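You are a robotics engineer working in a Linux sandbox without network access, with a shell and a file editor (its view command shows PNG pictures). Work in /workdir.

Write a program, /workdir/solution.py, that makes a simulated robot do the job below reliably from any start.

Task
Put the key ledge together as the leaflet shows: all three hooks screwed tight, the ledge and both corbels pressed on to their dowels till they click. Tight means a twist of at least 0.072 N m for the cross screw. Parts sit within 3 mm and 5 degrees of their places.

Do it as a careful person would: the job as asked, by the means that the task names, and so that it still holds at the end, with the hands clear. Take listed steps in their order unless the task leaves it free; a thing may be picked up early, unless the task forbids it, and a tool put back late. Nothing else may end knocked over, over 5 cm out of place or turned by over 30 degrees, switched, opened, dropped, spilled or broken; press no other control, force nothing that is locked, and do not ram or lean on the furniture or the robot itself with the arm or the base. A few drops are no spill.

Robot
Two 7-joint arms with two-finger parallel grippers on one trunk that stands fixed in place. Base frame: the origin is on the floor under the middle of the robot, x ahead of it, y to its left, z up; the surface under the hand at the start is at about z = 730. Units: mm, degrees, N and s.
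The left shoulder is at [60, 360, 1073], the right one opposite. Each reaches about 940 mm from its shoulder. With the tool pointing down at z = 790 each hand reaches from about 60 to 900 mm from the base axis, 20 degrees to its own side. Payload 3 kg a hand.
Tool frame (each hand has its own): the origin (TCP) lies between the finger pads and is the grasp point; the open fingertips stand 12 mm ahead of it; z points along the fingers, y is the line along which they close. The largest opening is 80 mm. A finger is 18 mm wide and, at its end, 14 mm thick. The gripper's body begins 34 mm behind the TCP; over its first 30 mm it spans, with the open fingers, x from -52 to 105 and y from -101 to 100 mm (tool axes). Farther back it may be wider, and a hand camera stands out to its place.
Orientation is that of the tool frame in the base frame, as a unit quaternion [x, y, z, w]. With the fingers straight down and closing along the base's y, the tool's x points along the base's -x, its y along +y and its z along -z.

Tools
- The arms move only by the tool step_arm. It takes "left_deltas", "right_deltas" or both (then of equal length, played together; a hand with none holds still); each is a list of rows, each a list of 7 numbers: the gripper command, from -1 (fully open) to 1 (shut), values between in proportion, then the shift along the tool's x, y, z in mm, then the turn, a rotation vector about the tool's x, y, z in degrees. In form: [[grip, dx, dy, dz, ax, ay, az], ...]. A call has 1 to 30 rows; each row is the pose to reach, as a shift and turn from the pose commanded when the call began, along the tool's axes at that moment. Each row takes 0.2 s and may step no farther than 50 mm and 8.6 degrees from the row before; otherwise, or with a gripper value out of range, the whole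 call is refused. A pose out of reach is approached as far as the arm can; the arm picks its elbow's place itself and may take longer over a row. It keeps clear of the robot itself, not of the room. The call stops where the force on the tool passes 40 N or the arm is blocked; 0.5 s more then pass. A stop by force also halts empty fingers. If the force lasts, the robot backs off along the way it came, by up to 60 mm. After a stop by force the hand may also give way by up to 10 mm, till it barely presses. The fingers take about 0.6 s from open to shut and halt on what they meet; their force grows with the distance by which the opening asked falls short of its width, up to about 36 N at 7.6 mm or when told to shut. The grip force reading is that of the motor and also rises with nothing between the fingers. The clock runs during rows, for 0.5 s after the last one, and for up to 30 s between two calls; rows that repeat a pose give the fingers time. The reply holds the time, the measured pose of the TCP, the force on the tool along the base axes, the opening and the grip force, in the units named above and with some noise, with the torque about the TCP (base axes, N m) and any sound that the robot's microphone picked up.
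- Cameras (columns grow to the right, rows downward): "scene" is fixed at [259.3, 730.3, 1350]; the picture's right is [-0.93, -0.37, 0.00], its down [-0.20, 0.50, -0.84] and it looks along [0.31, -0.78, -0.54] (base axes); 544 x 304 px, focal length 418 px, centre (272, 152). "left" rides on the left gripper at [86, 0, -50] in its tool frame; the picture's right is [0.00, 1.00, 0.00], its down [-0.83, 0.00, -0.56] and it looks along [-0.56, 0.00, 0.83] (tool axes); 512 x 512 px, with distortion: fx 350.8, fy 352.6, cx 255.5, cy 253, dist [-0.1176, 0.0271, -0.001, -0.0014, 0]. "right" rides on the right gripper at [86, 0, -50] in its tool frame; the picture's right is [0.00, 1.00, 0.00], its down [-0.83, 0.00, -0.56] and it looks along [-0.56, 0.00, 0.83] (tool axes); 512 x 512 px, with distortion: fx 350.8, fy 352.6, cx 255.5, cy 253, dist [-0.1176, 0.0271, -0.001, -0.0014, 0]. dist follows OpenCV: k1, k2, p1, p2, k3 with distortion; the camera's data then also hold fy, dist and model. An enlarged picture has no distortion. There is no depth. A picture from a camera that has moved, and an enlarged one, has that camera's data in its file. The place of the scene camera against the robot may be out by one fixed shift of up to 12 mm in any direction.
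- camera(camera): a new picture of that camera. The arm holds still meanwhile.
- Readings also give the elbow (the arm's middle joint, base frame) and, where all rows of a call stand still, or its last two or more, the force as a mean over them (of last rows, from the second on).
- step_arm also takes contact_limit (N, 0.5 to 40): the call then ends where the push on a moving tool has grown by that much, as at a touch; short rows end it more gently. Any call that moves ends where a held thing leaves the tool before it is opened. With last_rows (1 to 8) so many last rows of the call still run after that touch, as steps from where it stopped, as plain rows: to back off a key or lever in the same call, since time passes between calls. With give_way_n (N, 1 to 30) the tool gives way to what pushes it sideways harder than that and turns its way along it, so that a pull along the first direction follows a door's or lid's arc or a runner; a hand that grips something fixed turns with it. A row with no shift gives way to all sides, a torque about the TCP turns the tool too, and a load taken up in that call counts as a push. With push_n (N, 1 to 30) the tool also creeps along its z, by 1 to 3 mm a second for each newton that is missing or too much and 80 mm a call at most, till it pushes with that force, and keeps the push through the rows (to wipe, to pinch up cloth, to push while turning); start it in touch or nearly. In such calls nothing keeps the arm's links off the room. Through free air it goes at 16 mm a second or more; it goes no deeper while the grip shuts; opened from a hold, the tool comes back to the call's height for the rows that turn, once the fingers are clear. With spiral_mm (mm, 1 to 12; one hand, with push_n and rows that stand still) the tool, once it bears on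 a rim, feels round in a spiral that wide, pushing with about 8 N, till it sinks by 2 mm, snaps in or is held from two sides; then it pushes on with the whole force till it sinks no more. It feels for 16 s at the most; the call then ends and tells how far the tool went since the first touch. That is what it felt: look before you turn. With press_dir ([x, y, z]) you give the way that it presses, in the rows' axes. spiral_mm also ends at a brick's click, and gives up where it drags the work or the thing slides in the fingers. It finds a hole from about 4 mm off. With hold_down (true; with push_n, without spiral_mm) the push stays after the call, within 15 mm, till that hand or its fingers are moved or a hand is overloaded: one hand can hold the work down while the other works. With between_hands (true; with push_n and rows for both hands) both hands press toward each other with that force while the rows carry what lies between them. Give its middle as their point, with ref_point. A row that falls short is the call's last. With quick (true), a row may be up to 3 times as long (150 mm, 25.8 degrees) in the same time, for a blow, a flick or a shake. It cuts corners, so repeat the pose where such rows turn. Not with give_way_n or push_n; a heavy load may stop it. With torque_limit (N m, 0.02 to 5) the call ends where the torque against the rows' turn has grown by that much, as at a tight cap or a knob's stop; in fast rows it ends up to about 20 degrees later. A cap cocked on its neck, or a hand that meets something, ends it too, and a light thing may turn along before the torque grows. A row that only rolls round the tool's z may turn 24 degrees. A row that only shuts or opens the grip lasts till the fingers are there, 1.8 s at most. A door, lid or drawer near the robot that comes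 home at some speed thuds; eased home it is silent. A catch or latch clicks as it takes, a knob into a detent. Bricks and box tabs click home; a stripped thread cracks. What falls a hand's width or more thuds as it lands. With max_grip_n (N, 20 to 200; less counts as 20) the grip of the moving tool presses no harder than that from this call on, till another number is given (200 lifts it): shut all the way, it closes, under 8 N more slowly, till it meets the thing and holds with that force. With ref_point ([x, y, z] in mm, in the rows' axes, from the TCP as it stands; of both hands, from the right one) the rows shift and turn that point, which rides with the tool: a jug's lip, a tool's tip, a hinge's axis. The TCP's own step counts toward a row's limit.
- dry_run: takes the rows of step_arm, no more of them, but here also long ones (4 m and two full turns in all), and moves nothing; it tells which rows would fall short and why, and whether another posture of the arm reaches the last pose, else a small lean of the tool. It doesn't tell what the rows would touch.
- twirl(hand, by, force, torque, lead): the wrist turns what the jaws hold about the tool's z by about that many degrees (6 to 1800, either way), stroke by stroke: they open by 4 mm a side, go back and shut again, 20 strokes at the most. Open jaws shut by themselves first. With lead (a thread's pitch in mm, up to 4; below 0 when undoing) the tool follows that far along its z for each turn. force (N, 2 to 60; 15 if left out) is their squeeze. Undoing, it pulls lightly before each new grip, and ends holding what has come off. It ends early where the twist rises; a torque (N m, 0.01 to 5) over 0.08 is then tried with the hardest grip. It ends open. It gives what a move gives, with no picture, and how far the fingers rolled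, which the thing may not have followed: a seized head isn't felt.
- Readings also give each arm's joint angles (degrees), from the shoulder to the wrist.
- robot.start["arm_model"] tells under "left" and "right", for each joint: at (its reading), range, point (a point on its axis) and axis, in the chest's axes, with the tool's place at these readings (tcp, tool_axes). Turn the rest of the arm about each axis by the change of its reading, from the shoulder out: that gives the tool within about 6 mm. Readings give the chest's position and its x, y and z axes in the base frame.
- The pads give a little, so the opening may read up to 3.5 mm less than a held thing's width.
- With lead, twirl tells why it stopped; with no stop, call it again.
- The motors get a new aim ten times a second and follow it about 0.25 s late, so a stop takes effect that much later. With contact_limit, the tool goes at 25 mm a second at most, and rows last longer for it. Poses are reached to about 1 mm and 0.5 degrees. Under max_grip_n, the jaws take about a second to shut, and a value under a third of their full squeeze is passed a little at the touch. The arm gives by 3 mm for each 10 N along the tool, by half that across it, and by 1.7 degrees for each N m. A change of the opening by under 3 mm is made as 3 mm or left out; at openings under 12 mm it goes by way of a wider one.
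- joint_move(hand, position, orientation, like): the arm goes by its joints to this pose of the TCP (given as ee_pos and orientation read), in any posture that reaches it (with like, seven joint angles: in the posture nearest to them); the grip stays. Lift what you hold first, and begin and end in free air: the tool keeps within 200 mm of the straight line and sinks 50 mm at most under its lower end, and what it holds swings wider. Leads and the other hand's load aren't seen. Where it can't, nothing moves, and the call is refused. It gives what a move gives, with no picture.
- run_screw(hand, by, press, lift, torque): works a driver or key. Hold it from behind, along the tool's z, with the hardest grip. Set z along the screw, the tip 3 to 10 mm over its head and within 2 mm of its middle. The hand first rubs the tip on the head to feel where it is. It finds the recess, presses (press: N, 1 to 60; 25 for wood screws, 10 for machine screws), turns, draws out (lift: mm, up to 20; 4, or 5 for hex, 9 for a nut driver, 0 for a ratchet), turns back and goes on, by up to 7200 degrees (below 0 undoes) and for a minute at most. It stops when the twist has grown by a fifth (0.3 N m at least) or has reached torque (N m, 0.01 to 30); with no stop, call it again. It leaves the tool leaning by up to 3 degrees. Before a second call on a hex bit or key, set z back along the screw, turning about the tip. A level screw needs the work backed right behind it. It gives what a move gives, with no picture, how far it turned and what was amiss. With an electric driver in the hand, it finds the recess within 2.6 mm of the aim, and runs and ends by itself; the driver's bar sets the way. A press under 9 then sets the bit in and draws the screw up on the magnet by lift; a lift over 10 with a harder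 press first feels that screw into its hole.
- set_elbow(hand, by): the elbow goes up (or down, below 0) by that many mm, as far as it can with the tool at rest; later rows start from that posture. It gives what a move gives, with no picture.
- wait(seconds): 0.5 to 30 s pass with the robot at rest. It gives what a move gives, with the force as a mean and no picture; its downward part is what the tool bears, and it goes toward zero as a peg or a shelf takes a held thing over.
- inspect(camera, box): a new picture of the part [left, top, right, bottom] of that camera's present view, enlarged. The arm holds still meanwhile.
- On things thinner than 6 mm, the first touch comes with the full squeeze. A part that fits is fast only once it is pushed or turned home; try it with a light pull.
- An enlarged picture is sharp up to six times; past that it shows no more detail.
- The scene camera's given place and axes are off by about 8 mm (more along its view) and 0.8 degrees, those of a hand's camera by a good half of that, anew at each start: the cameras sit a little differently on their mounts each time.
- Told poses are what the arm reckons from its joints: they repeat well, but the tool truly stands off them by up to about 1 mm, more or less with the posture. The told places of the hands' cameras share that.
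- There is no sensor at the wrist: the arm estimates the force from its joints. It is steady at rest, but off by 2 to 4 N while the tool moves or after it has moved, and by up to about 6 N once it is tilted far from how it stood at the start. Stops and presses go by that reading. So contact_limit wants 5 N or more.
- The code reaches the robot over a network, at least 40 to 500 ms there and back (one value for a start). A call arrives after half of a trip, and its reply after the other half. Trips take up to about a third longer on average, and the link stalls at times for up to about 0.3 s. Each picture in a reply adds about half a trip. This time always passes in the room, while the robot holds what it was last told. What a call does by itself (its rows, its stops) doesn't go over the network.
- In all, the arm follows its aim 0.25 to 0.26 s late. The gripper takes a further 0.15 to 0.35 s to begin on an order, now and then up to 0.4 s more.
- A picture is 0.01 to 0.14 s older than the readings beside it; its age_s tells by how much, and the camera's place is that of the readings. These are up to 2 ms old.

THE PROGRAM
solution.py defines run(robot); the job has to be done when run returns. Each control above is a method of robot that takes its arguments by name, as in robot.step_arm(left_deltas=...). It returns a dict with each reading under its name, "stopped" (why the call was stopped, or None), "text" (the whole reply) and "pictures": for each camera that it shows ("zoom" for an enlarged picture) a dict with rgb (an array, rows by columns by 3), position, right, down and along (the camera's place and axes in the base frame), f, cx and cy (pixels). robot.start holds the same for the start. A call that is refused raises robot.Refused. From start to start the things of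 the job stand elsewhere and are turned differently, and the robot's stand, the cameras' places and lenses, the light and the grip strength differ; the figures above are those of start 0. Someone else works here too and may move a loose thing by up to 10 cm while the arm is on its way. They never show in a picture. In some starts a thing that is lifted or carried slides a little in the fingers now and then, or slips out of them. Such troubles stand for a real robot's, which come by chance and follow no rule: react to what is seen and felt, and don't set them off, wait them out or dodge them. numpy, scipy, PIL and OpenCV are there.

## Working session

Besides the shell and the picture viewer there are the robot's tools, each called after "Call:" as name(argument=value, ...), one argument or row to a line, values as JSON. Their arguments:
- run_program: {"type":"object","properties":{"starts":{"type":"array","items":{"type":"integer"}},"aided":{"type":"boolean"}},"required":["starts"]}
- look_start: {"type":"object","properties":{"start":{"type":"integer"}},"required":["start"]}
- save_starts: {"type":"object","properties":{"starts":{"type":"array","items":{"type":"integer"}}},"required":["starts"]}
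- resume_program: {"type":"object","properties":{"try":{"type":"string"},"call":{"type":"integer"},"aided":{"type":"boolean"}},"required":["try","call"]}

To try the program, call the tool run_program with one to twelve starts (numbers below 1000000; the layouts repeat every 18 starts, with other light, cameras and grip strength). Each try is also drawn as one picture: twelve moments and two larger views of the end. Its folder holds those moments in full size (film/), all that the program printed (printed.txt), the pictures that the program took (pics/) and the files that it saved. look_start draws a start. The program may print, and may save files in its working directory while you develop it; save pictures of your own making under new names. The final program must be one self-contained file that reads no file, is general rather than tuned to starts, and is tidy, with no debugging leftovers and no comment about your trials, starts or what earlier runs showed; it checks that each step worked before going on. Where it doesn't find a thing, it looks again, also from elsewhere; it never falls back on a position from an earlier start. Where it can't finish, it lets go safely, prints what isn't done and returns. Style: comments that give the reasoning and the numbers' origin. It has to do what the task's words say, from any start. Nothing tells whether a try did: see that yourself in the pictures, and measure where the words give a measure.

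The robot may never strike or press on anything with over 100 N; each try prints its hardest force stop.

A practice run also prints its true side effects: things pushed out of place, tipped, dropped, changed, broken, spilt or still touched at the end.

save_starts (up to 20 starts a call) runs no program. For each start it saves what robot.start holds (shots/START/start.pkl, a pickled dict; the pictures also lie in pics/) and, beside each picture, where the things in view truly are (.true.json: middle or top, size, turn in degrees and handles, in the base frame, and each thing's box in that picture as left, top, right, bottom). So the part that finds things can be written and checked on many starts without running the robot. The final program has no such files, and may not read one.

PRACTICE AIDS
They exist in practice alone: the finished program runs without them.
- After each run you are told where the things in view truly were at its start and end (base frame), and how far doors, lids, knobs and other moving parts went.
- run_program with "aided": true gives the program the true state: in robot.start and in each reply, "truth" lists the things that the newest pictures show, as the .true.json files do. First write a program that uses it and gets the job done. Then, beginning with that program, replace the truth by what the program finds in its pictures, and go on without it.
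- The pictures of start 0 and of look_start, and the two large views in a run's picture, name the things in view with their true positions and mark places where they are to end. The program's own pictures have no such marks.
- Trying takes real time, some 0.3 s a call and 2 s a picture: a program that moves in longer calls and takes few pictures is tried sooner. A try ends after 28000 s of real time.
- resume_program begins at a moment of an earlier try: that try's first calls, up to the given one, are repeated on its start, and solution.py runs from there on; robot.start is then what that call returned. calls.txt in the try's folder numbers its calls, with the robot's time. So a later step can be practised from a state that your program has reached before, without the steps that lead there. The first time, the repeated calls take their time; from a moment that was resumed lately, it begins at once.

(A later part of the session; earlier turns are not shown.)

```bash
cd /workdir; ls; wc -l src/*.py dev/*.py; cat src/a_geom.py src/b_models.py
```

```text
dev
pics
runs
shots
solution.py
src
start0
   227 src/a_geom.py
   184 src/b_models.py
   148 src/c_view.py
   200 src/d_hand.py
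    43 src/e_bench.py
   205 src/f_find.py
     8 dev/a1.py
    18 dev/a10.py
    23 dev/a11.py
    42 dev/a2.py
    25 dev/a3.py
    28 dev/a4.py
    17 dev/a5.py
    32 dev/a6.py
    36 dev/a7.py
    17 dev/a8.py
    32 dev/a9.py
    61 dev/base.py
    56 dev/dv.py
    74 dev/e1.py
    33 dev/e2.py
    57 dev/e3.py
    39 dev/e4.py
    50 dev/e5.py
    15 dev/e6.py
    22 dev/e7.py
    38 dev/e8.py
    29 dev/ecommon.py
    65 dev/f1.py
    14 dev/f2.py
    27 dev/f3.py
    13 dev/f4.py
    19 dev/k1.py
    19 dev/k2.py
    13 dev/k3.py
     6 dev/k4.py
    11 dev/k5.py
    10 dev/k6.py
    12 dev/k7.py
    30 dev/k8.py
    17 dev/lst.py
    13 dev/mont.py
   309 dev/old_geom.py
    72 dev/rec.py
    19 dev/t1.py
    35 dev/t2.py
    22 dev/t3.py
    18 dev/t4.py
     6 dev/t5.py
     6 dev/tp.py
    32 dev/vis0.py
  2547 total
from collections import namedtuple
from functools import cache, cached_property
from itertools import product

import cv2
import numpy as np
from scipy.spatial import ConvexHull
from scipy.spatial.transform import Rotation


# ------------------------------------------------------------------ geometry

X, Y, Z = np.eye(3)


def unit(v):
    v = np.asarray(v, float)
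    return v / np.maximum(np.linalg.norm(v, axis=-1, keepdims=True), 1e-9)


def rot(axis, degrees):
    return Rotation.from_rotvec(unit(axis) * np.radians(degrees)).as_matrix()


def frame(p=(0, 0, 0), R=np.eye(3)):
    """A pose as a 4 x 4 matrix."""
    T = np.eye(4)
    T[:3, :3], T[:3, 3] = R, p
    return T


def nudge(v):
    """A pose from a shift (mm) and a rotation vector (degrees)."""
    return frame(v[:3], cv2.Rodrigues(np.radians(np.array(v[3:6], float)))[0])


def inv(T):
    return frame(-T[:3, :3].T @ T[:3, 3], T[:3, :3].T)


def apply(T, points):
    return np.asarray(points, float) @ T[:3, :3].T + T[:3, 3]


def apply_each(poses, points):
    return points @ poses[:, :3, :3].transpose(0, 2, 1) + poses[:, None, :3, 3]


def shifted(T, v):
    """The pose T moved by v along the base axes."""
    return frame(T[:3, 3] + v, T[:3, :3])


def turn_vector(R):
    return Rotation.from_matrix(R[:3, :3]).as_rotvec(degrees=True)


def turn_between(A, B):
    return np.linalg.norm(turn_vector(A[:3, :3].T @ B[:3, :3]))


def angle(a, b):
    return np.degrees(np.arccos(np.clip(unit(a) @ unit(b), -1, 1)))


def swing(a, b):
    """The shortest turn that takes direction a to direction b."""
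    axis = np.cross(a, b)
    return rot(axis if np.linalg.norm(axis) > 1e-6 else Y, angle(a, b))


def heading(v):
    return np.degrees(np.arctan2(v[..., 1], v[..., 0]))


def wrap(degrees):
    return (degrees + 180) % 360 - 180


def box_corners(x, y, z):
    return np.array([(a, b, c) for a in x for b in y for c in z], float)


def disc(radius):
    return cv2.getStructuringElement(cv2.MORPH_ELLIPSE, (2 * radius + 1,) * 2)


class Shape:
    """A solid made of convex pieces, with the lines that a camera sees of it."""

    def __init__(self, spacing=2.0):
        self.spacing = spacing
        self.pieces, self.planes = [], []
        self.rods = np.zeros((0, 5))  # of turned faces: a point of the axis, radius, slope
        self.points, self.tangents = np.zeros((0, 3)), np.zeros((0, 3))
        # Between two faces that blend into each other a line shows only as
        # outline; their normals tell when. Zero normals: it always shows.
        self.normals = np.zeros((0, 2, 3))

    def piece(self, corners):
        self.pieces.append(np.array(corners, float))
        self.planes.append(np.unique(ConvexHull(corners).equations.round(5), axis=0))

    def add(self, points, tangents, normals=np.zeros((2, 3))):
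        self.points = np.vstack([self.points, points])
        self.tangents = np.vstack([self.tangents, np.broadcast_to(tangents, points.shape)])
        self.normals = np.vstack([self.normals, np.broadcast_to(normals, (len(points), 2, 3))])

    def along(self, a, b):
        n = max(1, int(round(np.linalg.norm(b - a) / self.spacing)))
        return a + np.outer((np.arange(n) + 0.5) / n, b - a)

    def line(self, a, b, normals=np.zeros((2, 3))):
        a, b = np.array(a, float), np.array(b, float)
        self.add(self.along(a, b), unit(b - a), normals)

    def loop(self, corners):
        for a, b in zip(corners, np.roll(corners, -1, axis=0)):
            self.line(a, b)

    def rectangle(self, x, y, z):
        self.loop(np.array([(x[0], y[0], z), (x[1], y[0], z), (x[1], y[1], z), (x[0], y[1], z)]))

    def circle(self, centre, radius, slopes=None):
        """A circle about z; with the slopes of the faces that meet there, only as outline."""
        a = np.linspace(0, 2 * np.pi, max(10, int(2 * np.pi * radius / self.spacing)), endpoint=False)
        out = np.c_[np.cos(a), np.sin(a), 0 * a]
        normals = np.zeros((2, 3)) if slopes is None else np.stack([out - k * Z for k in slopes], axis=1)
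        self.add(centre + radius * out, np.cross(Z, out), normals)

    def prism(self, profile, half_width, blended=()):
        """The lines of an (x, z) profile drawn out along y."""
        ring = np.array([(x, 0, z) for x, z in profile], float)
        side = half_width * Y
        self.loop(ring + side)
        self.loop(ring - side)
        normals = unit(np.cross(np.roll(ring, -1, axis=0) - ring, Y))
        for i, p in enumerate(ring):
            self.line(p - side, p + side, normals[[i - 1, i]] * (i in blended))

    def slab(self, profile, half_width):
        self.piece([(x, y, z) for x, z in profile for y in (-half_width, half_width)])

    def block(self, x, y, z):
        self.piece(box_corners(x, y, z))
        for level in z:
            self.rectangle(x, y, level)
        for a in x:
            for b in y:
                self.line((a, b, z[0]), (a, b, z[1]))

    def rod(self, foot, profile, sharp=()):
        """A turned piece along z, from (height, radius) pairs; it has visible rings at those in sharp."""
        a = np.arange(12) * np.pi / 6
        rings = [np.c_[r * np.cos(a), r * np.sin(a), 0 * a + z] + foot for z, r in profile]
        slopes = [1e3] + [(r1 - r0) / (z1 - z0) for (z0, r0), (z1, r1) in zip(profile, profile[1:])] + [-1e3]
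        first = 0
        for i, (z, radius) in enumerate(profile):
            self.circle(foot + z * Z, radius, None if i in sharp else slopes[i:i + 2])
            if i:
                ends = self.along(np.array(profile[i - 1], float), np.array(profile[i], float))
                self.rods = np.vstack([self.rods, np.c_[foot + np.outer(ends[:, 0], Z), ends[:, 1],
                                                        [slopes[i]] * len(ends)]])
            if slopes[i + 1] > slopes[i] or i == len(profile) - 1:  # a convex stretch ends here
                self.piece(np.vstack(rings[first:i + 1]))
                first = i

    def hides(self, eye, points):
        """Which of the points lie behind this solid, seen from eye."""
        hidden = np.zeros(len(points), bool)
        way = eye - points
        for planes in self.planes:
            # The faces are drawn in by 0.15 mm so that a line doesn't hide itself.
            height = points @ planes[:, :3].T + planes[:, 3] + 0.15
            slope = way @ planes[:, :3].T
            slope[np.abs(slope) < 1e-9] = 1e-9
            cut = -height / slope
            enter = np.where(slope < 0, cut, 0).max(axis=1, initial=0)
            leave = np.where(slope > 0, cut, 1).min(axis=1, initial=1)
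            hidden |= enter < leave
        return hidden

    def lines(self, eye):
        """Points and directions of the lines that can be seen from eye."""
        facing = np.einsum('nkj,nj->nk', self.normals, eye - self.points)
        shows = facing[:, 0] * facing[:, 1] <= 0
        points, tangents = [self.points[shows]], [self.tangents[shows]]
        # A turned face shows its outline where the line of sight grazes it.
        way, radius, slope = eye - self.rods[:, :3], self.rods[:, 3:4], self.rods[:, 4:]
        toward = unit(way * (1, 1, 0))
        cosine = (radius + slope * way[:, 2:]) / np.maximum(np.hypot(way[:, :1], way[:, 1:2]), 1e-9)
        grazed = np.abs(cosine[:, 0]) < 1
        for side in (1, -1):
            out = cosine * toward + side * np.sqrt(np.maximum(1 - cosine ** 2, 0)) * np.cross(Z, toward)
            points.append((self.rods[:, :3] + radius * out)[grazed])
            tangents.append(unit(Z + slope * out)[grazed])
        points, tangents = np.vstack(points), np.vstack(tangents)
        seen = ~self.hides(eye, points)
        return points[seen], tangents[seen]

    def distance(self, points):
        """How far points are from the solid (short of the truth near its corners)."""
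        return np.min([(points @ p[:, :3].T + p[:, 3]).max(axis=1) for p in self.planes], axis=0)

    @cached_property
    def corners(self):
        return np.vstack(self.pieces)

    @cached_property
    def middle(self):
        return (self.corners.min(axis=0) + self.corners.max(axis=0)) / 2

    @cached_property
    def size(self):
        return np.ptp(self.corners, axis=0).max()

    @cached_property
    def skin(self):
        """Points all over its faces, about one spacing apart."""
        points = [self.corners]
        for corners in self.pieces:
            for a, b, c in corners[ConvexHull(corners).simplices]:
                points += [self.along(a + t * (b - a), a + t * (c - a))
                           for t in np.linspace(0, 1, 2 + int(np.linalg.norm([b - a, c - a]) / self.spacing))]
        points = np.vstack(points)
        _, first = np.unique(np.floor(points / self.spacing), axis=0, return_index=True)
        return np.unique(np.vstack([self.corners, points[first]]), axis=0)


# --------------------------------------------------------------------- models
# All sizes are in mm and were measured on enlarged pictures of the kit.
# A part's frame has its origin under its middle, and the axes that the back
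# board has once the part is mounted: x toward the ledge, z up.

MAT_HEIGHT = 8          # the blue work board stands that much above the table
MAT_SIZE = (310, 680)
STRIP_HOLES = [(-120, y, 0) for y in (-30, -75, -120)]
BOARD_TOP = 19
POCKET_DEPTH = 3
POCKETS = [(-24, y) for y in (95, 0, -95)]
HOOK_PLATE = 4
HOOK_HOLE = 13          # from the hook's middle, along its x
SCREW_SHANK, SCREW_LENGTH = 18, 22
DOWELS = [(x, side * y) for side in (1, -1) for x, y in ((-4, 172), (28, 172), (52, 120))]
DOWEL_HEIGHT = 12.5
CORBEL_SEATS = [(13, 172), (13, -172)]
LEDGE_SEAT = (52, 0)
LEDGE_HEIGHT = 68
DRIVER_BUTT, DRIVER_TIP = -104, 100.3  # along its z, from the handle's front
FINGERTIP = 12


def make_board():
    shape = Shape(4)
    shape.piece(box_corners((-60, 60), (-200, 200), (0, BOARD_TOP - POCKET_DEPTH)))
    between = [((-49, 1), y) for y in ((-200, -105), (-85, -10), (10, 85), (105, 200))]
    for x, y in between + [(x, (-200, 200)) for x in ((-60, -49), (1, 60))]:
        shape.piece(box_corners(x, y, (0, BOARD_TOP)))
    shape.rectangle((-60, 60), (-200, 200), BOARD_TOP)
    for x, y in POCKETS:
        shape.rectangle((x - 24.6, x + 24.6), (y - 9.55, y + 9.55), BOARD_TOP - 0.6)  # below its chamfer
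        for radius in (2.95, 4.7):  # the threaded brass insert
            shape.circle((x + HOOK_HOLE, y, BOARD_TOP - POCKET_DEPTH), radius)
    for x, y in DOWELS:
        shape.rod(np.array([x, y, BOARD_TOP]), [(0, 3.95), (DOWEL_HEIGHT - 1.5, 3.95), (DOWEL_HEIGHT, 2.4)])
    return shape


def make_hook():
    outer = [(-15.6, 3.8), (-21.4, 11.4), (-23.5, 23.5), (-20.1, 34.6), (-10.4, 40.6), (-2.6, 39.6), (-1.1, 38.6)]
    inner = [(-10, 3.8), (-17, 13.5), (-18.7, 23), (-16, 31.7), (-9.6, 35.8), (-3.3, 34.9), (-1.5, 35.5)]
    tip = [(-0.6, 37)]
    shape = Shape(2)
    shape.block((-24, 24), (-9, 9), (0, HOOK_PLATE - 0.2))  # its edges are bevelled
    shape.circle((HOOK_HOLE, 0, HOOK_PLATE - 0.2), 3)
    shape.prism(outer + tip + inner[::-1], 6.95, blended=range(1, 14))
    for i in range(len(outer) - 1):
        shape.slab(outer[i:i + 2] + inner[i:i + 2] + tip * (i == 5), 6.95)
    return shape


def make_corbel():
    ogee = [(20, 54), (18, 46), (11, 37), (1, 32), (-13, 30), (-23, 26), (-30, 19)]
    shape = Shape(2.5)
    shape.prism([(-30, 0), (30, 0), (30, 54)] + ogee, 10, blended=range(4, 9))
    shape.slab([(-30, 0), (1, 0)] + ogee[3:], 10)
    for (x1, z1), (x0, z0) in zip(ogee[:3], ogee[1:4]):
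        shape.slab([(x0, 0), (30, 0), (30, z1), (x1, z1), (x0, z0)], 10)
    return shape


def make_screw():
    shape = Shape(1.2)
    shape.rod(np.zeros(3), [(0, 1.8), (1, 2.5), (SCREW_SHANK, 2.5)])
    shape.rod(np.zeros(3), [(SCREW_SHANK, 4.47), (20.8, 4.47), (SCREW_LENGTH, 3.55)], sharp=(0, 1))
    shape.circle((0, 0, SCREW_LENGTH), 2.87)  # the mouth of the recess
    return shape


def make_ledge():
    nose = [(8 * np.cos(a), LEDGE_HEIGHT - 8 + 8 * np.sin(a)) for a in np.radians(range(0, 181, 45))]
    shape = Shape(4)
    shape.prism([(-8, 0), (8, 0)] + nose, 210, blended=range(2, 7))
    shape.slab([(-8, 0), (8, 0)] + nose, 210)
    return shape


def make_driver():
    shape = Shape(3)
    shape.rod(np.zeros(3), [(DRIVER_BUTT, 5), (-102.4, 10.5), (-99, 15.2), (-94, 16.6), (-87.5, 16.45), (-52, 16.2),
                            (-40, 15.35), (-24.5, 12.35), (-17, 12.7), (-7, 13.3), (-3, 10.75), (-1, 8)],
              sharp=(4, 7))  # where orange meets black
    shape.rod(np.zeros(3), [(-1, 2.83), (85, 2.83), (96.5, 2.8), (DRIVER_TIP, 0.6)], sharp=(1,))
    return shape


def make_leaflet():
    """The leaflet on its stand; origin under the middle of its lower edge."""
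    shape = Shape(6)
    shape.slab([(0, 0), (153, 265), (193, 0)], 210)
    shape.loop(np.array([(0, -210, 0), (0, 210, 0), (153, 210, 265), (153, -210, 265)]))
    return shape


def make_mat():
    """The blue work board with its strip and chocks; origin on its top, under the back board."""
    shape = Shape(5)
    shape.block((-160, 150), (-340, 340), (-MAT_HEIGHT, 0))
    shape.block((-135, -105), (-140, -10), (0, 9))
    for floor in STRIP_HOLES:
        shape.circle(floor + 9 * Z, 2.7)
    for side in (1, -1):
        shape.block((-12, 2), (-290 + 16 * side, -290 + 24 * side), (0, 14))
        for y in (-150, 150):
            shape.block((120 + 9.5 * side, 120 + 17.5 * side), (y - 15, y + 15), (0, 14))
    return shape


def make_walls():
    """The walls behind the table and on its right, in the mat's frame."""
    shape = Shape()
    shape.piece(box_corners((385, 480), (-700, 600), (-MAT_HEIGHT, 1500)))
    shape.piece(box_corners((-500, 385), (-700, -600), (-MAT_HEIGHT, 1500)))
    return shape


def make_finger(side):
    """A finger at an opening of zero, in the tool frame, with the outline of its black pad."""
    shape = Shape(5)
    shape.piece(box_corners((-8.7, 8.7), (0, 14 * side), (-6.4, FINGERTIP)))
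    shape.piece(np.vstack([box_corners((-10.5, 10.5), (a * side, b * side), [z])
                           for a, b, z in ((8.3, 15, -6.4), (13, 26.5, -22), (13, 26.5, -34))]))
    return shape


def make_pad(side):
    """The edges of a black finger pad that its hand's camera sees, at an opening of zero."""
    shape = Shape(1)
    for a, b in (((8.7, 9.1, -5.4), (7.8, 9.55, 7.25)), ((7.7, 8.05, -6.4), (-7.7, 8.05, -6.4)),
                 ((-8.7, 1.5, -6.4), (-8.7, 7, -6.4)), ((7.8, 2.5, 9.25), (7.8, 11, 9.25))):
        shape.line(np.multiply(a, (1, side, 1)), np.multiply(b, (1, side, 1)))
    return shape


def make_palm():
    """The gripper's body, the box on its back, its camera and the wrist, in the tool frame."""
    shape = Shape(13)
    shape.piece(np.vstack([box_corners((-21, 21), (-101, 101), [-34]),
                           box_corners((-31, 31), (-104, 104), (-85, -105))]))
    shape.piece(box_corners((-53, -28), (-17, 17), (-46, -86)))
    shape.slab([(96, -47), (110, -68), (88, -87), (30, -103), (30, -90), (73, -62)], 16)
    shape.piece(box_corners((-45, 45), (-100, 100), (-105, -150)))
    shape.piece(box_corners((-50, 50), (-50, 50), (-150, -285)))
    return shape


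BOARD, HOOK, CORBEL, SCREW = make_board(), make_hook(), make_corbel(), make_screw()
LEDGE, DRIVER, MAT, LEAFLET = make_ledge(), make_driver(), make_mat(), make_leaflet()
WALLS, PALM = make_walls(), make_palm()
FINGERS = {side: make_finger(side) for side in (1, -1)}
PADS = {side: make_pad(side) for side in (1, -1)}


def fingers_at(tool, gap):
    return [(FINGERS[side], tool @ frame(side * gap / 2 * Y)) for side in (1, -1)]


# A pinch is a point of a part, the line along which the fingers close there, the
# part's width, and how much less it is liked than the best one.
Pinch = namedtuple('Pinch', 'point axis width cost')
# Rests are the directions (in the part's frame) that can point down when it lies still,
# the first as it is mounted. A turned part looks the same after any turn about its z.
Kind = namedtuple('Kind', 'name shape turned rests pinches')

HOOKS = Kind('hook', HOOK, False, ((0, 0, -1), (0, 1, 0.06), (0, -1, 0.06), (-1, 0, 0.02), (0.8, 0, 0.6)), (
    Pinch((-16, 0, 15.5), (0, 1, 0), 14, 0), Pinch((-19, 0, 24), (0, 1, 0), 14, 0.5),
    Pinch((-13, 0, 34), (0, 1, 0), 14, 1.5), Pinch((6, 0, 2), (0, 1, 0), 18, 1.5),
    *(Pinch((-9, y, 20.3), (0, 0, 1), 41, 1) for y in (-3, 3))))
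CORBELS = Kind('corbel', CORBEL, False,
               ((0, 0, -1), (0, 1, 0), (0, -1, 0), (1, 0, 0), (-0.546, 0, 0.838), (-1, 0, 0)), (
    Pinch((0, 0, 26), (0, 1, 0), 20, 0), Pinch((5, 0, 14), (0, 1, 0), 20, 1), Pinch((20, 0, 34), (0, 1, 0), 20, 2),
    *(Pinch((0, y, 13), (1, 0, 0), 60, 1) for y in (-5, 5))))
SCREWS = Kind('screw', SCREW, True, ((0, 0, -1), (1, 0, -0.116), (0, 0, 1)), (Pinch((0, 0, 19.4), (0, 1, 0), 9, 0),))
LEDGES = Kind('ledge', LEDGE, False, ((0, 0, -1), (1, 0, 0)), (
    *(Pinch((0, y, z), (1, 0, 0), 16, (y / 35) ** 2 + (z - 50) / 10) for y in range(-75, 76, 15) for z in (50, 56)),))
DRIVERS = Kind('screwdriver', DRIVER, True, ((1, 0, 0.06),), (
    Pinch((0, 0, -25), (0, 1, 0), 26, 0), Pinch((0, 0, -68), (0, 1, 0), 33, 0)))


def resting(rest, yaw):
    return rot(Z, yaw) @ swing(np.array(rest, float), -Z)
```

```bash
cd /workdir; cat src/c_view.py src/d_hand.py
```

```text
# ------------------------------------------------------------------- pictures

EDGE_FLOOR = 2.5  # tone levels per pixel; grain and soft shadows stay below it


class View:
    """A hand camera's picture, with the pose of the tool that carried it."""

    def __init__(self, picture, tool, mount, gap):
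        self.rgb = np.ascontiguousarray(picture['rgb'])
        self.tool, self.mount, self.gap = tool, mount, gap
        self.focal = np.array([picture['f'], picture.get('fy', picture['f'])], float)
        self.centre = np.array([picture['cx'], picture['cy']], float)
        self.dist = np.array(picture.get('dist', np.zeros(5)), float)
        self.size = np.array(self.rgb.shape[1::-1])
        # On a root scale an edge in the shade counts nearly as much as a lit one.
        self.tones = cv2.GaussianBlur(16 * np.sqrt(self.rgb.astype(np.float32) + 4), (0, 0), 0.7)

    @property
    def pose(self):
        return self.tool @ self.mount

    @property
    def eye(self):
        return self.pose[:3, 3]

    @property
    def fingers(self):
        return fingers_at(self.tool, self.gap)

    def pixels(self, local):
        """Pixels of points given in the camera's frame."""
        x, y = (local[..., k] / np.maximum(local[..., 2], 1.0) for k in (0, 1))
        k1, k2, p1, p2, k3 = self.dist
        r2 = np.minimum(x * x + y * y, 2.0)
        radial = 1 + r2 * (k1 + r2 * (k2 + r2 * k3))
        bent = np.stack([x * radial + 2 * p1 * x * y + p2 * (r2 + 2 * x * x),
                         y * radial + p1 * (r2 + 2 * y * y) + 2 * p2 * x * y], axis=-1)
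        return bent * self.focal + self.centre

    def project(self, points):
        return self.pixels(apply(inv(self.pose), points))

    def on_level(self, pixels, z):
        """The points at height z that these pixels show."""
        K = np.array([[self.focal[0], 0, self.centre[0]], [0, self.focal[1], self.centre[1]], [0, 0, 1]])
        flat = cv2.undistortPoints(np.array(pixels, float).reshape(-1, 1, 2), K, self.dist)[:, 0]
        rays = np.c_[flat, np.ones(len(flat))] @ self.pose[:3, :3].T
        return self.eye + rays * ((z - self.eye[2]) / np.minimum(rays[:, 2], -1e-3))[:, None]

    def scale(self, point):
        """Pixels per mm at a point."""
        return self.focal[0] / max(apply(inv(self.pose), point)[2], 20.0)

    def inside(self, pixels, margin=2):
        return np.all((pixels >= margin) & (pixels <= self.size - 1 - margin), axis=-1)

    @staticmethod
    def sample(image, pixels):
        pixels = pixels.astype(np.float32)
        return cv2.remap(image, pixels[..., 0], pixels[..., 1], cv2.INTER_LINEAR,
                         borderMode=cv2.BORDER_REPLICATE)

    def visible(self, shape, pose, others=(), camera=None):
        """The shape's lines (in its own frame) that this picture should show."""
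        camera = self.pose if camera is None else camera
        eye = camera[:3, 3]
        points, tangents = shape.lines(apply(inv(pose), eye))
        keep = self.inside(self.pixels(apply(inv(camera) @ pose, points)), 4)
        points, tangents = points[keep], tangents[keep]
        for other, place in others:
            if len(points):
                keep = ~other.hides(apply(inv(place), eye), apply(inv(place) @ pose, points))
                points, tangents = points[keep], tangents[keep]
        return points, tangents

    def edges(self, at, run, reach):
        """For lines through the pixels at, along run: the offset to the best edge within
        reach (pixels) across each, the direction across, and that edge's strength."""
        across = run[:, ::-1] * (1, -1)
        steps = np.arange(-np.ceil(reach) - 2, np.ceil(reach) + 3)
        probe = at[:, None] + steps[:, None] * across[:, None]
        tones = sum(self.sample(self.tones, probe + k * run[:, None]) for k in (-1.5, 0, 1.5)) / 3
        rise = np.linalg.norm(tones[:, 2:] - tones[:, :-2], axis=2) / 2
        peak = (rise[:, 1:-1] >= rise[:, :-2]) & (rise[:, 1:-1] >= rise[:, 2:])
        near = np.exp(-0.5 * (steps[2:-2] / (0.6 * reach)) ** 2)
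        worth = peak * near * rise[:, 1:-1] / (rise[:, 1:-1] + 8)
        i, k = np.arange(len(at)), worth.argmax(axis=1)
        a, b, c = rise[i, k], rise[i, k + 1], rise[i, k + 2]
        offset = steps[k + 2] + np.clip(0.5 * (a - c) / np.minimum(a - 2 * b + c, -1e-6), -0.5, 0.5)
        return offset, across, b * (worth[i, k] > 0)


def fit(sights, slack, reaches):
    """Finds the parameters x that lay models' lines on the edges in pictures.

    Each sight is (view, shape, place, others): place(x) gives the poses of the
    shape and of the camera, others are solids that may hide it. slack is how far
    from zero each parameter may be expected; reaches are the search widths in mm,
    wide to narrow. Gives x and, per sight, the lines that found an edge and all lines."""
    x, stiff = np.zeros(len(slack)), 1 / np.asarray(slack, float) ** 2
    for reach_mm in reaches:
        H, g, tally = np.diag(stiff), -stiff * x, np.zeros((len(sights), 2))
        for n, (view, shape, place, others) in enumerate(sights):
            pose, camera = place(x)
            points, tangents = view.visible(shape, pose, others, camera)
            if len(points) < 4:
                continue
            seen = inv(camera) @ pose
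            local = apply(seen, points)
            scale = view.focal[0] / max(np.median(local[:, 2]), 20.0)
            reach = max(reach_mm * scale, 1.8)
            at = view.pixels(local)
            run = unit(view.pixels(apply(seen, points + 0.2 * tangents)) - at)
            miss, across, strength = view.edges(at, run, reach)
            J = np.zeros((len(at), len(x)))
            for k, step in enumerate(0.01 * np.eye(len(x))):
                pose_k, camera_k = place(x + step)
                moved = view.pixels(apply(inv(camera_k) @ pose_k, points)) - at
                J[:, k] = np.sum(moved * across, axis=1) / 0.01
            sure = np.clip((strength - 0.6 * EDGE_FLOOR) / (2 * EDGE_FLOOR), 0, 1)
            # Neighbouring points err alike, hence no less than 1.5 pixels each.
            weight = sure / (1 + (miss / (0.4 * reach)) ** 2) / max(1.5, 0.3 * reach) ** 2
            H += J.T @ (J * weight[:, None])
            g += J.T @ (miss * weight)
            tally[n] = np.sum((strength > EDGE_FLOOR) & (np.abs(miss) < max(1.0, 0.4 * scale))), len(at)
        x = x + np.linalg.solve(H, g)
    return x, tally


Fit = namedtuple('Fit', 'pose share length')


def refine(views, shape, pose, slack, reaches, others=(), about=None):
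    """The shape's pose fitted to the views, the share of its lines that found an edge, and their length.

    slack (mm and degrees) is along and about the axes of the frame about;
    by default those are the base axes through the shape's middle."""
    if about is None:
        about = frame(apply(pose, shape.middle))
    rest = inv(about) @ pose
    sights = [(view, shape, lambda x, camera=view.pose: (about @ nudge(x) @ rest, camera),
               view.fingers + list(others)) for view in views]
    x, tally = fit(sights, slack, reaches)
    found, lines = tally.sum(axis=0)
    return Fit(about @ nudge(x) @ rest, found / max(lines, 12), lines * shape.spacing)


# ---------------------------------------------------------------------- hands

DOWN = np.diag([-1.0, 1, -1])  # fingers straight down, closing along the base's y
ROW_MM, ROW_DEGREES, CALL_ROWS = 45, 8, 30
ARM_LENGTH = 719                    # shoulder to wrist, from the arm's model
ROLL_MIDDLE, ROLL_RANGE = -45, 164  # of the last joint, from the arm's model


class Trouble(Exception):
    """A step didn't go as planned."""


def upright(yaw, lean=0):
    """The tool pointing down, turned about the vertical; a lean above 0 swings its camera up."""
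    return rot(Z, yaw) @ rot(Y, lean) @ DOWN


def attitude(R):
    """A tool orientation as a swing (rotation vector) away from straight down, after a yaw."""
    swing = unit(np.cross(-Z, R[:3, 2])) * angle(-Z, R[:3, 2])
    return swing, heading(-nudge(np.r_[0, 0, 0, -swing])[:3, :3] @ R[:3, 0])


def told_camera(picture):
    axes = np.array([picture['right'], picture['down'], picture['along']], float).T
    return frame(picture['position'], Rotation.from_matrix(axes).as_matrix())


class Hand:
    """One arm with its gripper and camera."""

    def __init__(self, robot, name, readings):
        self.robot, self.name, self.readings = robot, name, readings
        self.side = 1 if name == 'left' else -1
        model = robot.start['arm_model'][name]
        self.shoulder = np.add(robot.start['chest position'], model['point'][0])
        self.aim = self.pose  # the pose last commanded
        self.grip = -1.0
        self.told_mount = inv(self.pose) @ told_camera(robot.start['pictures'][name])
        self.mount = self.told_mount.copy()
        self.lens = self.view_of(robot.start['pictures'][name])

    def read(self, what):
        return np.array(self.readings[f'{self.name}_{what}'], float)

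    @property
    def pose(self):
        return frame(self.read('ee_pos'), Rotation.from_quat(self.read('orientation')).as_matrix())

    @property
    def gap(self):
        return float(self.read('finger_gap'))

    def call(self, control, **arguments):
        reply = getattr(self.robot, control)(**arguments)
        self.readings.update(reply)
        return reply

    # ---- planning

    def wrist(self, tools):
        """For tool poses: the wrist's middle, its distance from the shoulder, and about what the
        last joint reads. The wrist is 207 mm behind the TCP and 88 mm beside the tool's axis, on
        the side of the elbow, which the arm keeps some 290 mm above the line to the shoulder."""
        axes = tools[..., :3, :3]
        back = tools[..., :3, 3] - 207 * axes[..., 2]
        direct = np.einsum('...ij,...i->...j', axes, self.shoulder - back)
        elbow = 0.65 * direct + 290 * axes[..., 2, :]
        middle = back + 88 * np.einsum('...ij,...j->...i', axes, unit(elbow * (1, 1, 0)))
        stretch = np.hypot(np.hypot(direct[..., 0], direct[..., 1]) - 88, direct[..., 2])
        bend = np.degrees(np.arccos(-unit(elbow)[..., 2]))
        return middle, stretch, wrap(self.side * heading(elbow) - ROLL_MIDDLE), bend

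    def strain(self, tools):
        """How awkward tool poses are for the arm; infinite where it can't take them."""
        _, stretch, roll, bend = self.wrist(tools)
        lean = np.degrees(np.arccos(np.clip(-tools[..., 2, 2], -1, 1)))
        over = lambda value, easy, most: np.where(value > most, np.inf, np.maximum(value - easy, 0) / (most - easy))
        return ((lean / 30) ** 2 + over(lean, 60, 75) + over(stretch, 685, ARM_LENGTH - 6)
                + 2 * over(np.abs(roll), 115, ROLL_RANGE - 14) + 2 * over(bend, 85, 110) + over(-bend, -25, -10))

    def path(self, start, goal, step_mm=ROW_MM, step_degrees=ROW_DEGREES):
        """Poses on a straight line to goal; the yaw goes the way round that the last joint can."""
        (swing0, yaw0), (swing1, yaw1) = attitude(start), attitude(goal)
        shift, tilt, turn = goal[:3, 3] - start[:3, 3], swing1 - swing0, wrap(yaw1 - yaw0)

        def poses(turn):
            n = np.ceil(max(np.linalg.norm(shift) / step_mm, (np.linalg.norm(tilt) + abs(turn)) / step_degrees, 1))
            return [nudge(np.r_[start[:3, 3] + t * shift, swing0 + t * tilt]) @ frame(R=upright(yaw0 + t * turn))
                    for t in np.arange(1, n + 1) / n]

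        rolls = self.wrist(np.array([start] + poses(turn)))[2]
        if np.abs(np.diff(rolls)).max() > 180 and abs(turn) > 25:
            turn -= 360 * np.sign(turn)
        return poses(turn)

    def rows(self, poses):
        steps = [inv(self.aim) @ pose for pose in poses]
        return [[self.grip] + step[:3, 3].tolist() + turn_vector(step).tolist() for step in steps]

    def can_reach(self, *goals):
        """Whether the arm can go from where it is through these poses."""
        poses = [self.aim]
        for goal in goals:
            poses += self.path(poses[-1], goal, 400, 45)
        try:
            text = self.robot.dry_run(**{self.name + '_deltas': self.rows(poses[1:])})['text']
        except self.robot.Refused:
            return False
        return 'fall short' not in text

    # ---- moving

    def play(self, poses, **options):
        """Plays the poses as rows; ends at the first call that stops or falls short."""
        for i in range(0, len(poses), CALL_ROWS):
            batch = poses[i:i + CALL_ROWS]
            reply = self.call('step_arm', **{self.name + '_deltas': self.rows(batch)}, **options)
            reply['short'] = 'out of reach' in reply['text']
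            if reply['stopped'] or reply['short'] or 'push_n' in options or 'give_way_n' in options:
                self.aim = self.pose
                break
            self.aim = batch[-1]
        return reply

    def rebase(self):
        """In free air the arm stands within 1 mm and 0.5 degrees of its aim; if it
        doesn't, the aim was changed by a stop or a push and is taken from the readings."""
        if (np.linalg.norm(self.aim[:3, 3] - self.pose[:3, 3]) > 1.0
                or turn_between(self.aim, self.pose) > 0.5):
            self.aim = self.pose

    def move(self, *goals, step=ROW_MM, turn=ROW_DEGREES, settle=2):
        """Goes through the goals in free air. Repeated last rows let the arm come to rest."""
        poses = [self.aim]
        for goal in goals:
            poses += self.path(poses[-1], goal, step, turn) + [goal]
        reply = self.play(poses[1:] + poses[-1:] * (settle - 1))
        if reply['stopped'] or reply['short']:
            raise Trouble(f"the {self.name} arm didn't get there ({reply['stopped'] or 'out of reach'})")
        self.rebase()

    def trim(self, goal, within=0.35, tries=6):
        """The joints stick and then jump by up to a millimetre; small corrections
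        are repeated till the hand happens to stand over its goal."""
        for _ in range(tries):
            miss = (goal[:3, 3] - self.pose[:3, 3]) * (1, 1, 0)
            if np.linalg.norm(miss) < within:
                break
            self.play([shifted(self.aim, 0.7 * miss)] * 3)

    def touch(self, way, limit, step=2):
        """Goes along a vector (base frame) till it meets something; tells whether it did."""
        n = int(np.ceil(np.linalg.norm(way) / step))
        poses = [shifted(self.aim, way * k / n) for k in range(1, n + 1)]
        return bool(self.play(poses, contact_limit=limit)['stopped'])

    def open(self, gap=80):
        self.grip = float(np.clip(1 - gap / 40, -1, 1))
        self.play([self.aim] * 2)

    def shut(self):
        self.grip = 1.0
        self.play([self.aim] * 5)
        return self.gap

    # ---- looking

    def view_of(self, picture):
        # The camera's axes are told to four places and the tool's to three.
        R = told_camera(picture)[:3, :3] @ self.told_mount[:3, :3].T
        return View(picture, frame(self.read('ee_pos'), R), self.mount, self.gap)

    def picture(self):
        return self.view_of(self.call('camera', camera=self.name)['pictures'][self.name])

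    def zoom(self, points, margin=8):
        """An enlarged picture of the points (base frame), with a margin in mm."""
        local = apply(inv(self.pose @ self.mount), points)
        pixels = self.lens.pixels(local)
        low, high = pixels.min(axis=0), pixels.max(axis=0)
        half = (high - low).max() / 2 + margin * self.lens.focal[0] / max(local[:, 2].mean(), 20)
        half = np.clip(half, self.lens.size.min() / 12, self.lens.size.min() / 2)  # sharp up to six times
        middle = np.clip((low + high) / 2, half, self.lens.size - half)
        box = [int(round(v)) for v in np.r_[middle - half, middle + half]]
        return self.view_of(self.call('inspect', camera=self.name, box=box)['pictures']['zoom'])

    def viewpoints(self, target, distance, yaw, lean):
        """Tool poses that have the camera look at target from that distance, the best first.
        The yaw wished for counts from the way that the arm points, positive to its inner side."""
        ahead = heading(target - self.shoulder)
        offers = []
        for turn, tip in product(range(-90, 91, 15), (-15, 0, 15, 30)):
            R = upright(ahead + self.side * (turn - yaw), lean + tip)
            camera = frame(R=R) @ self.mount
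            tool = frame(target - distance * camera[:3, 2] - camera[:3, 3], R)
            offers.append((self.strain(tool) + (turn / 25) ** 2 + (tip / 15) ** 2, tool))
        return [tool for cost, tool in sorted(offers, key=lambda offer: offer[0]) if cost < np.inf]
```

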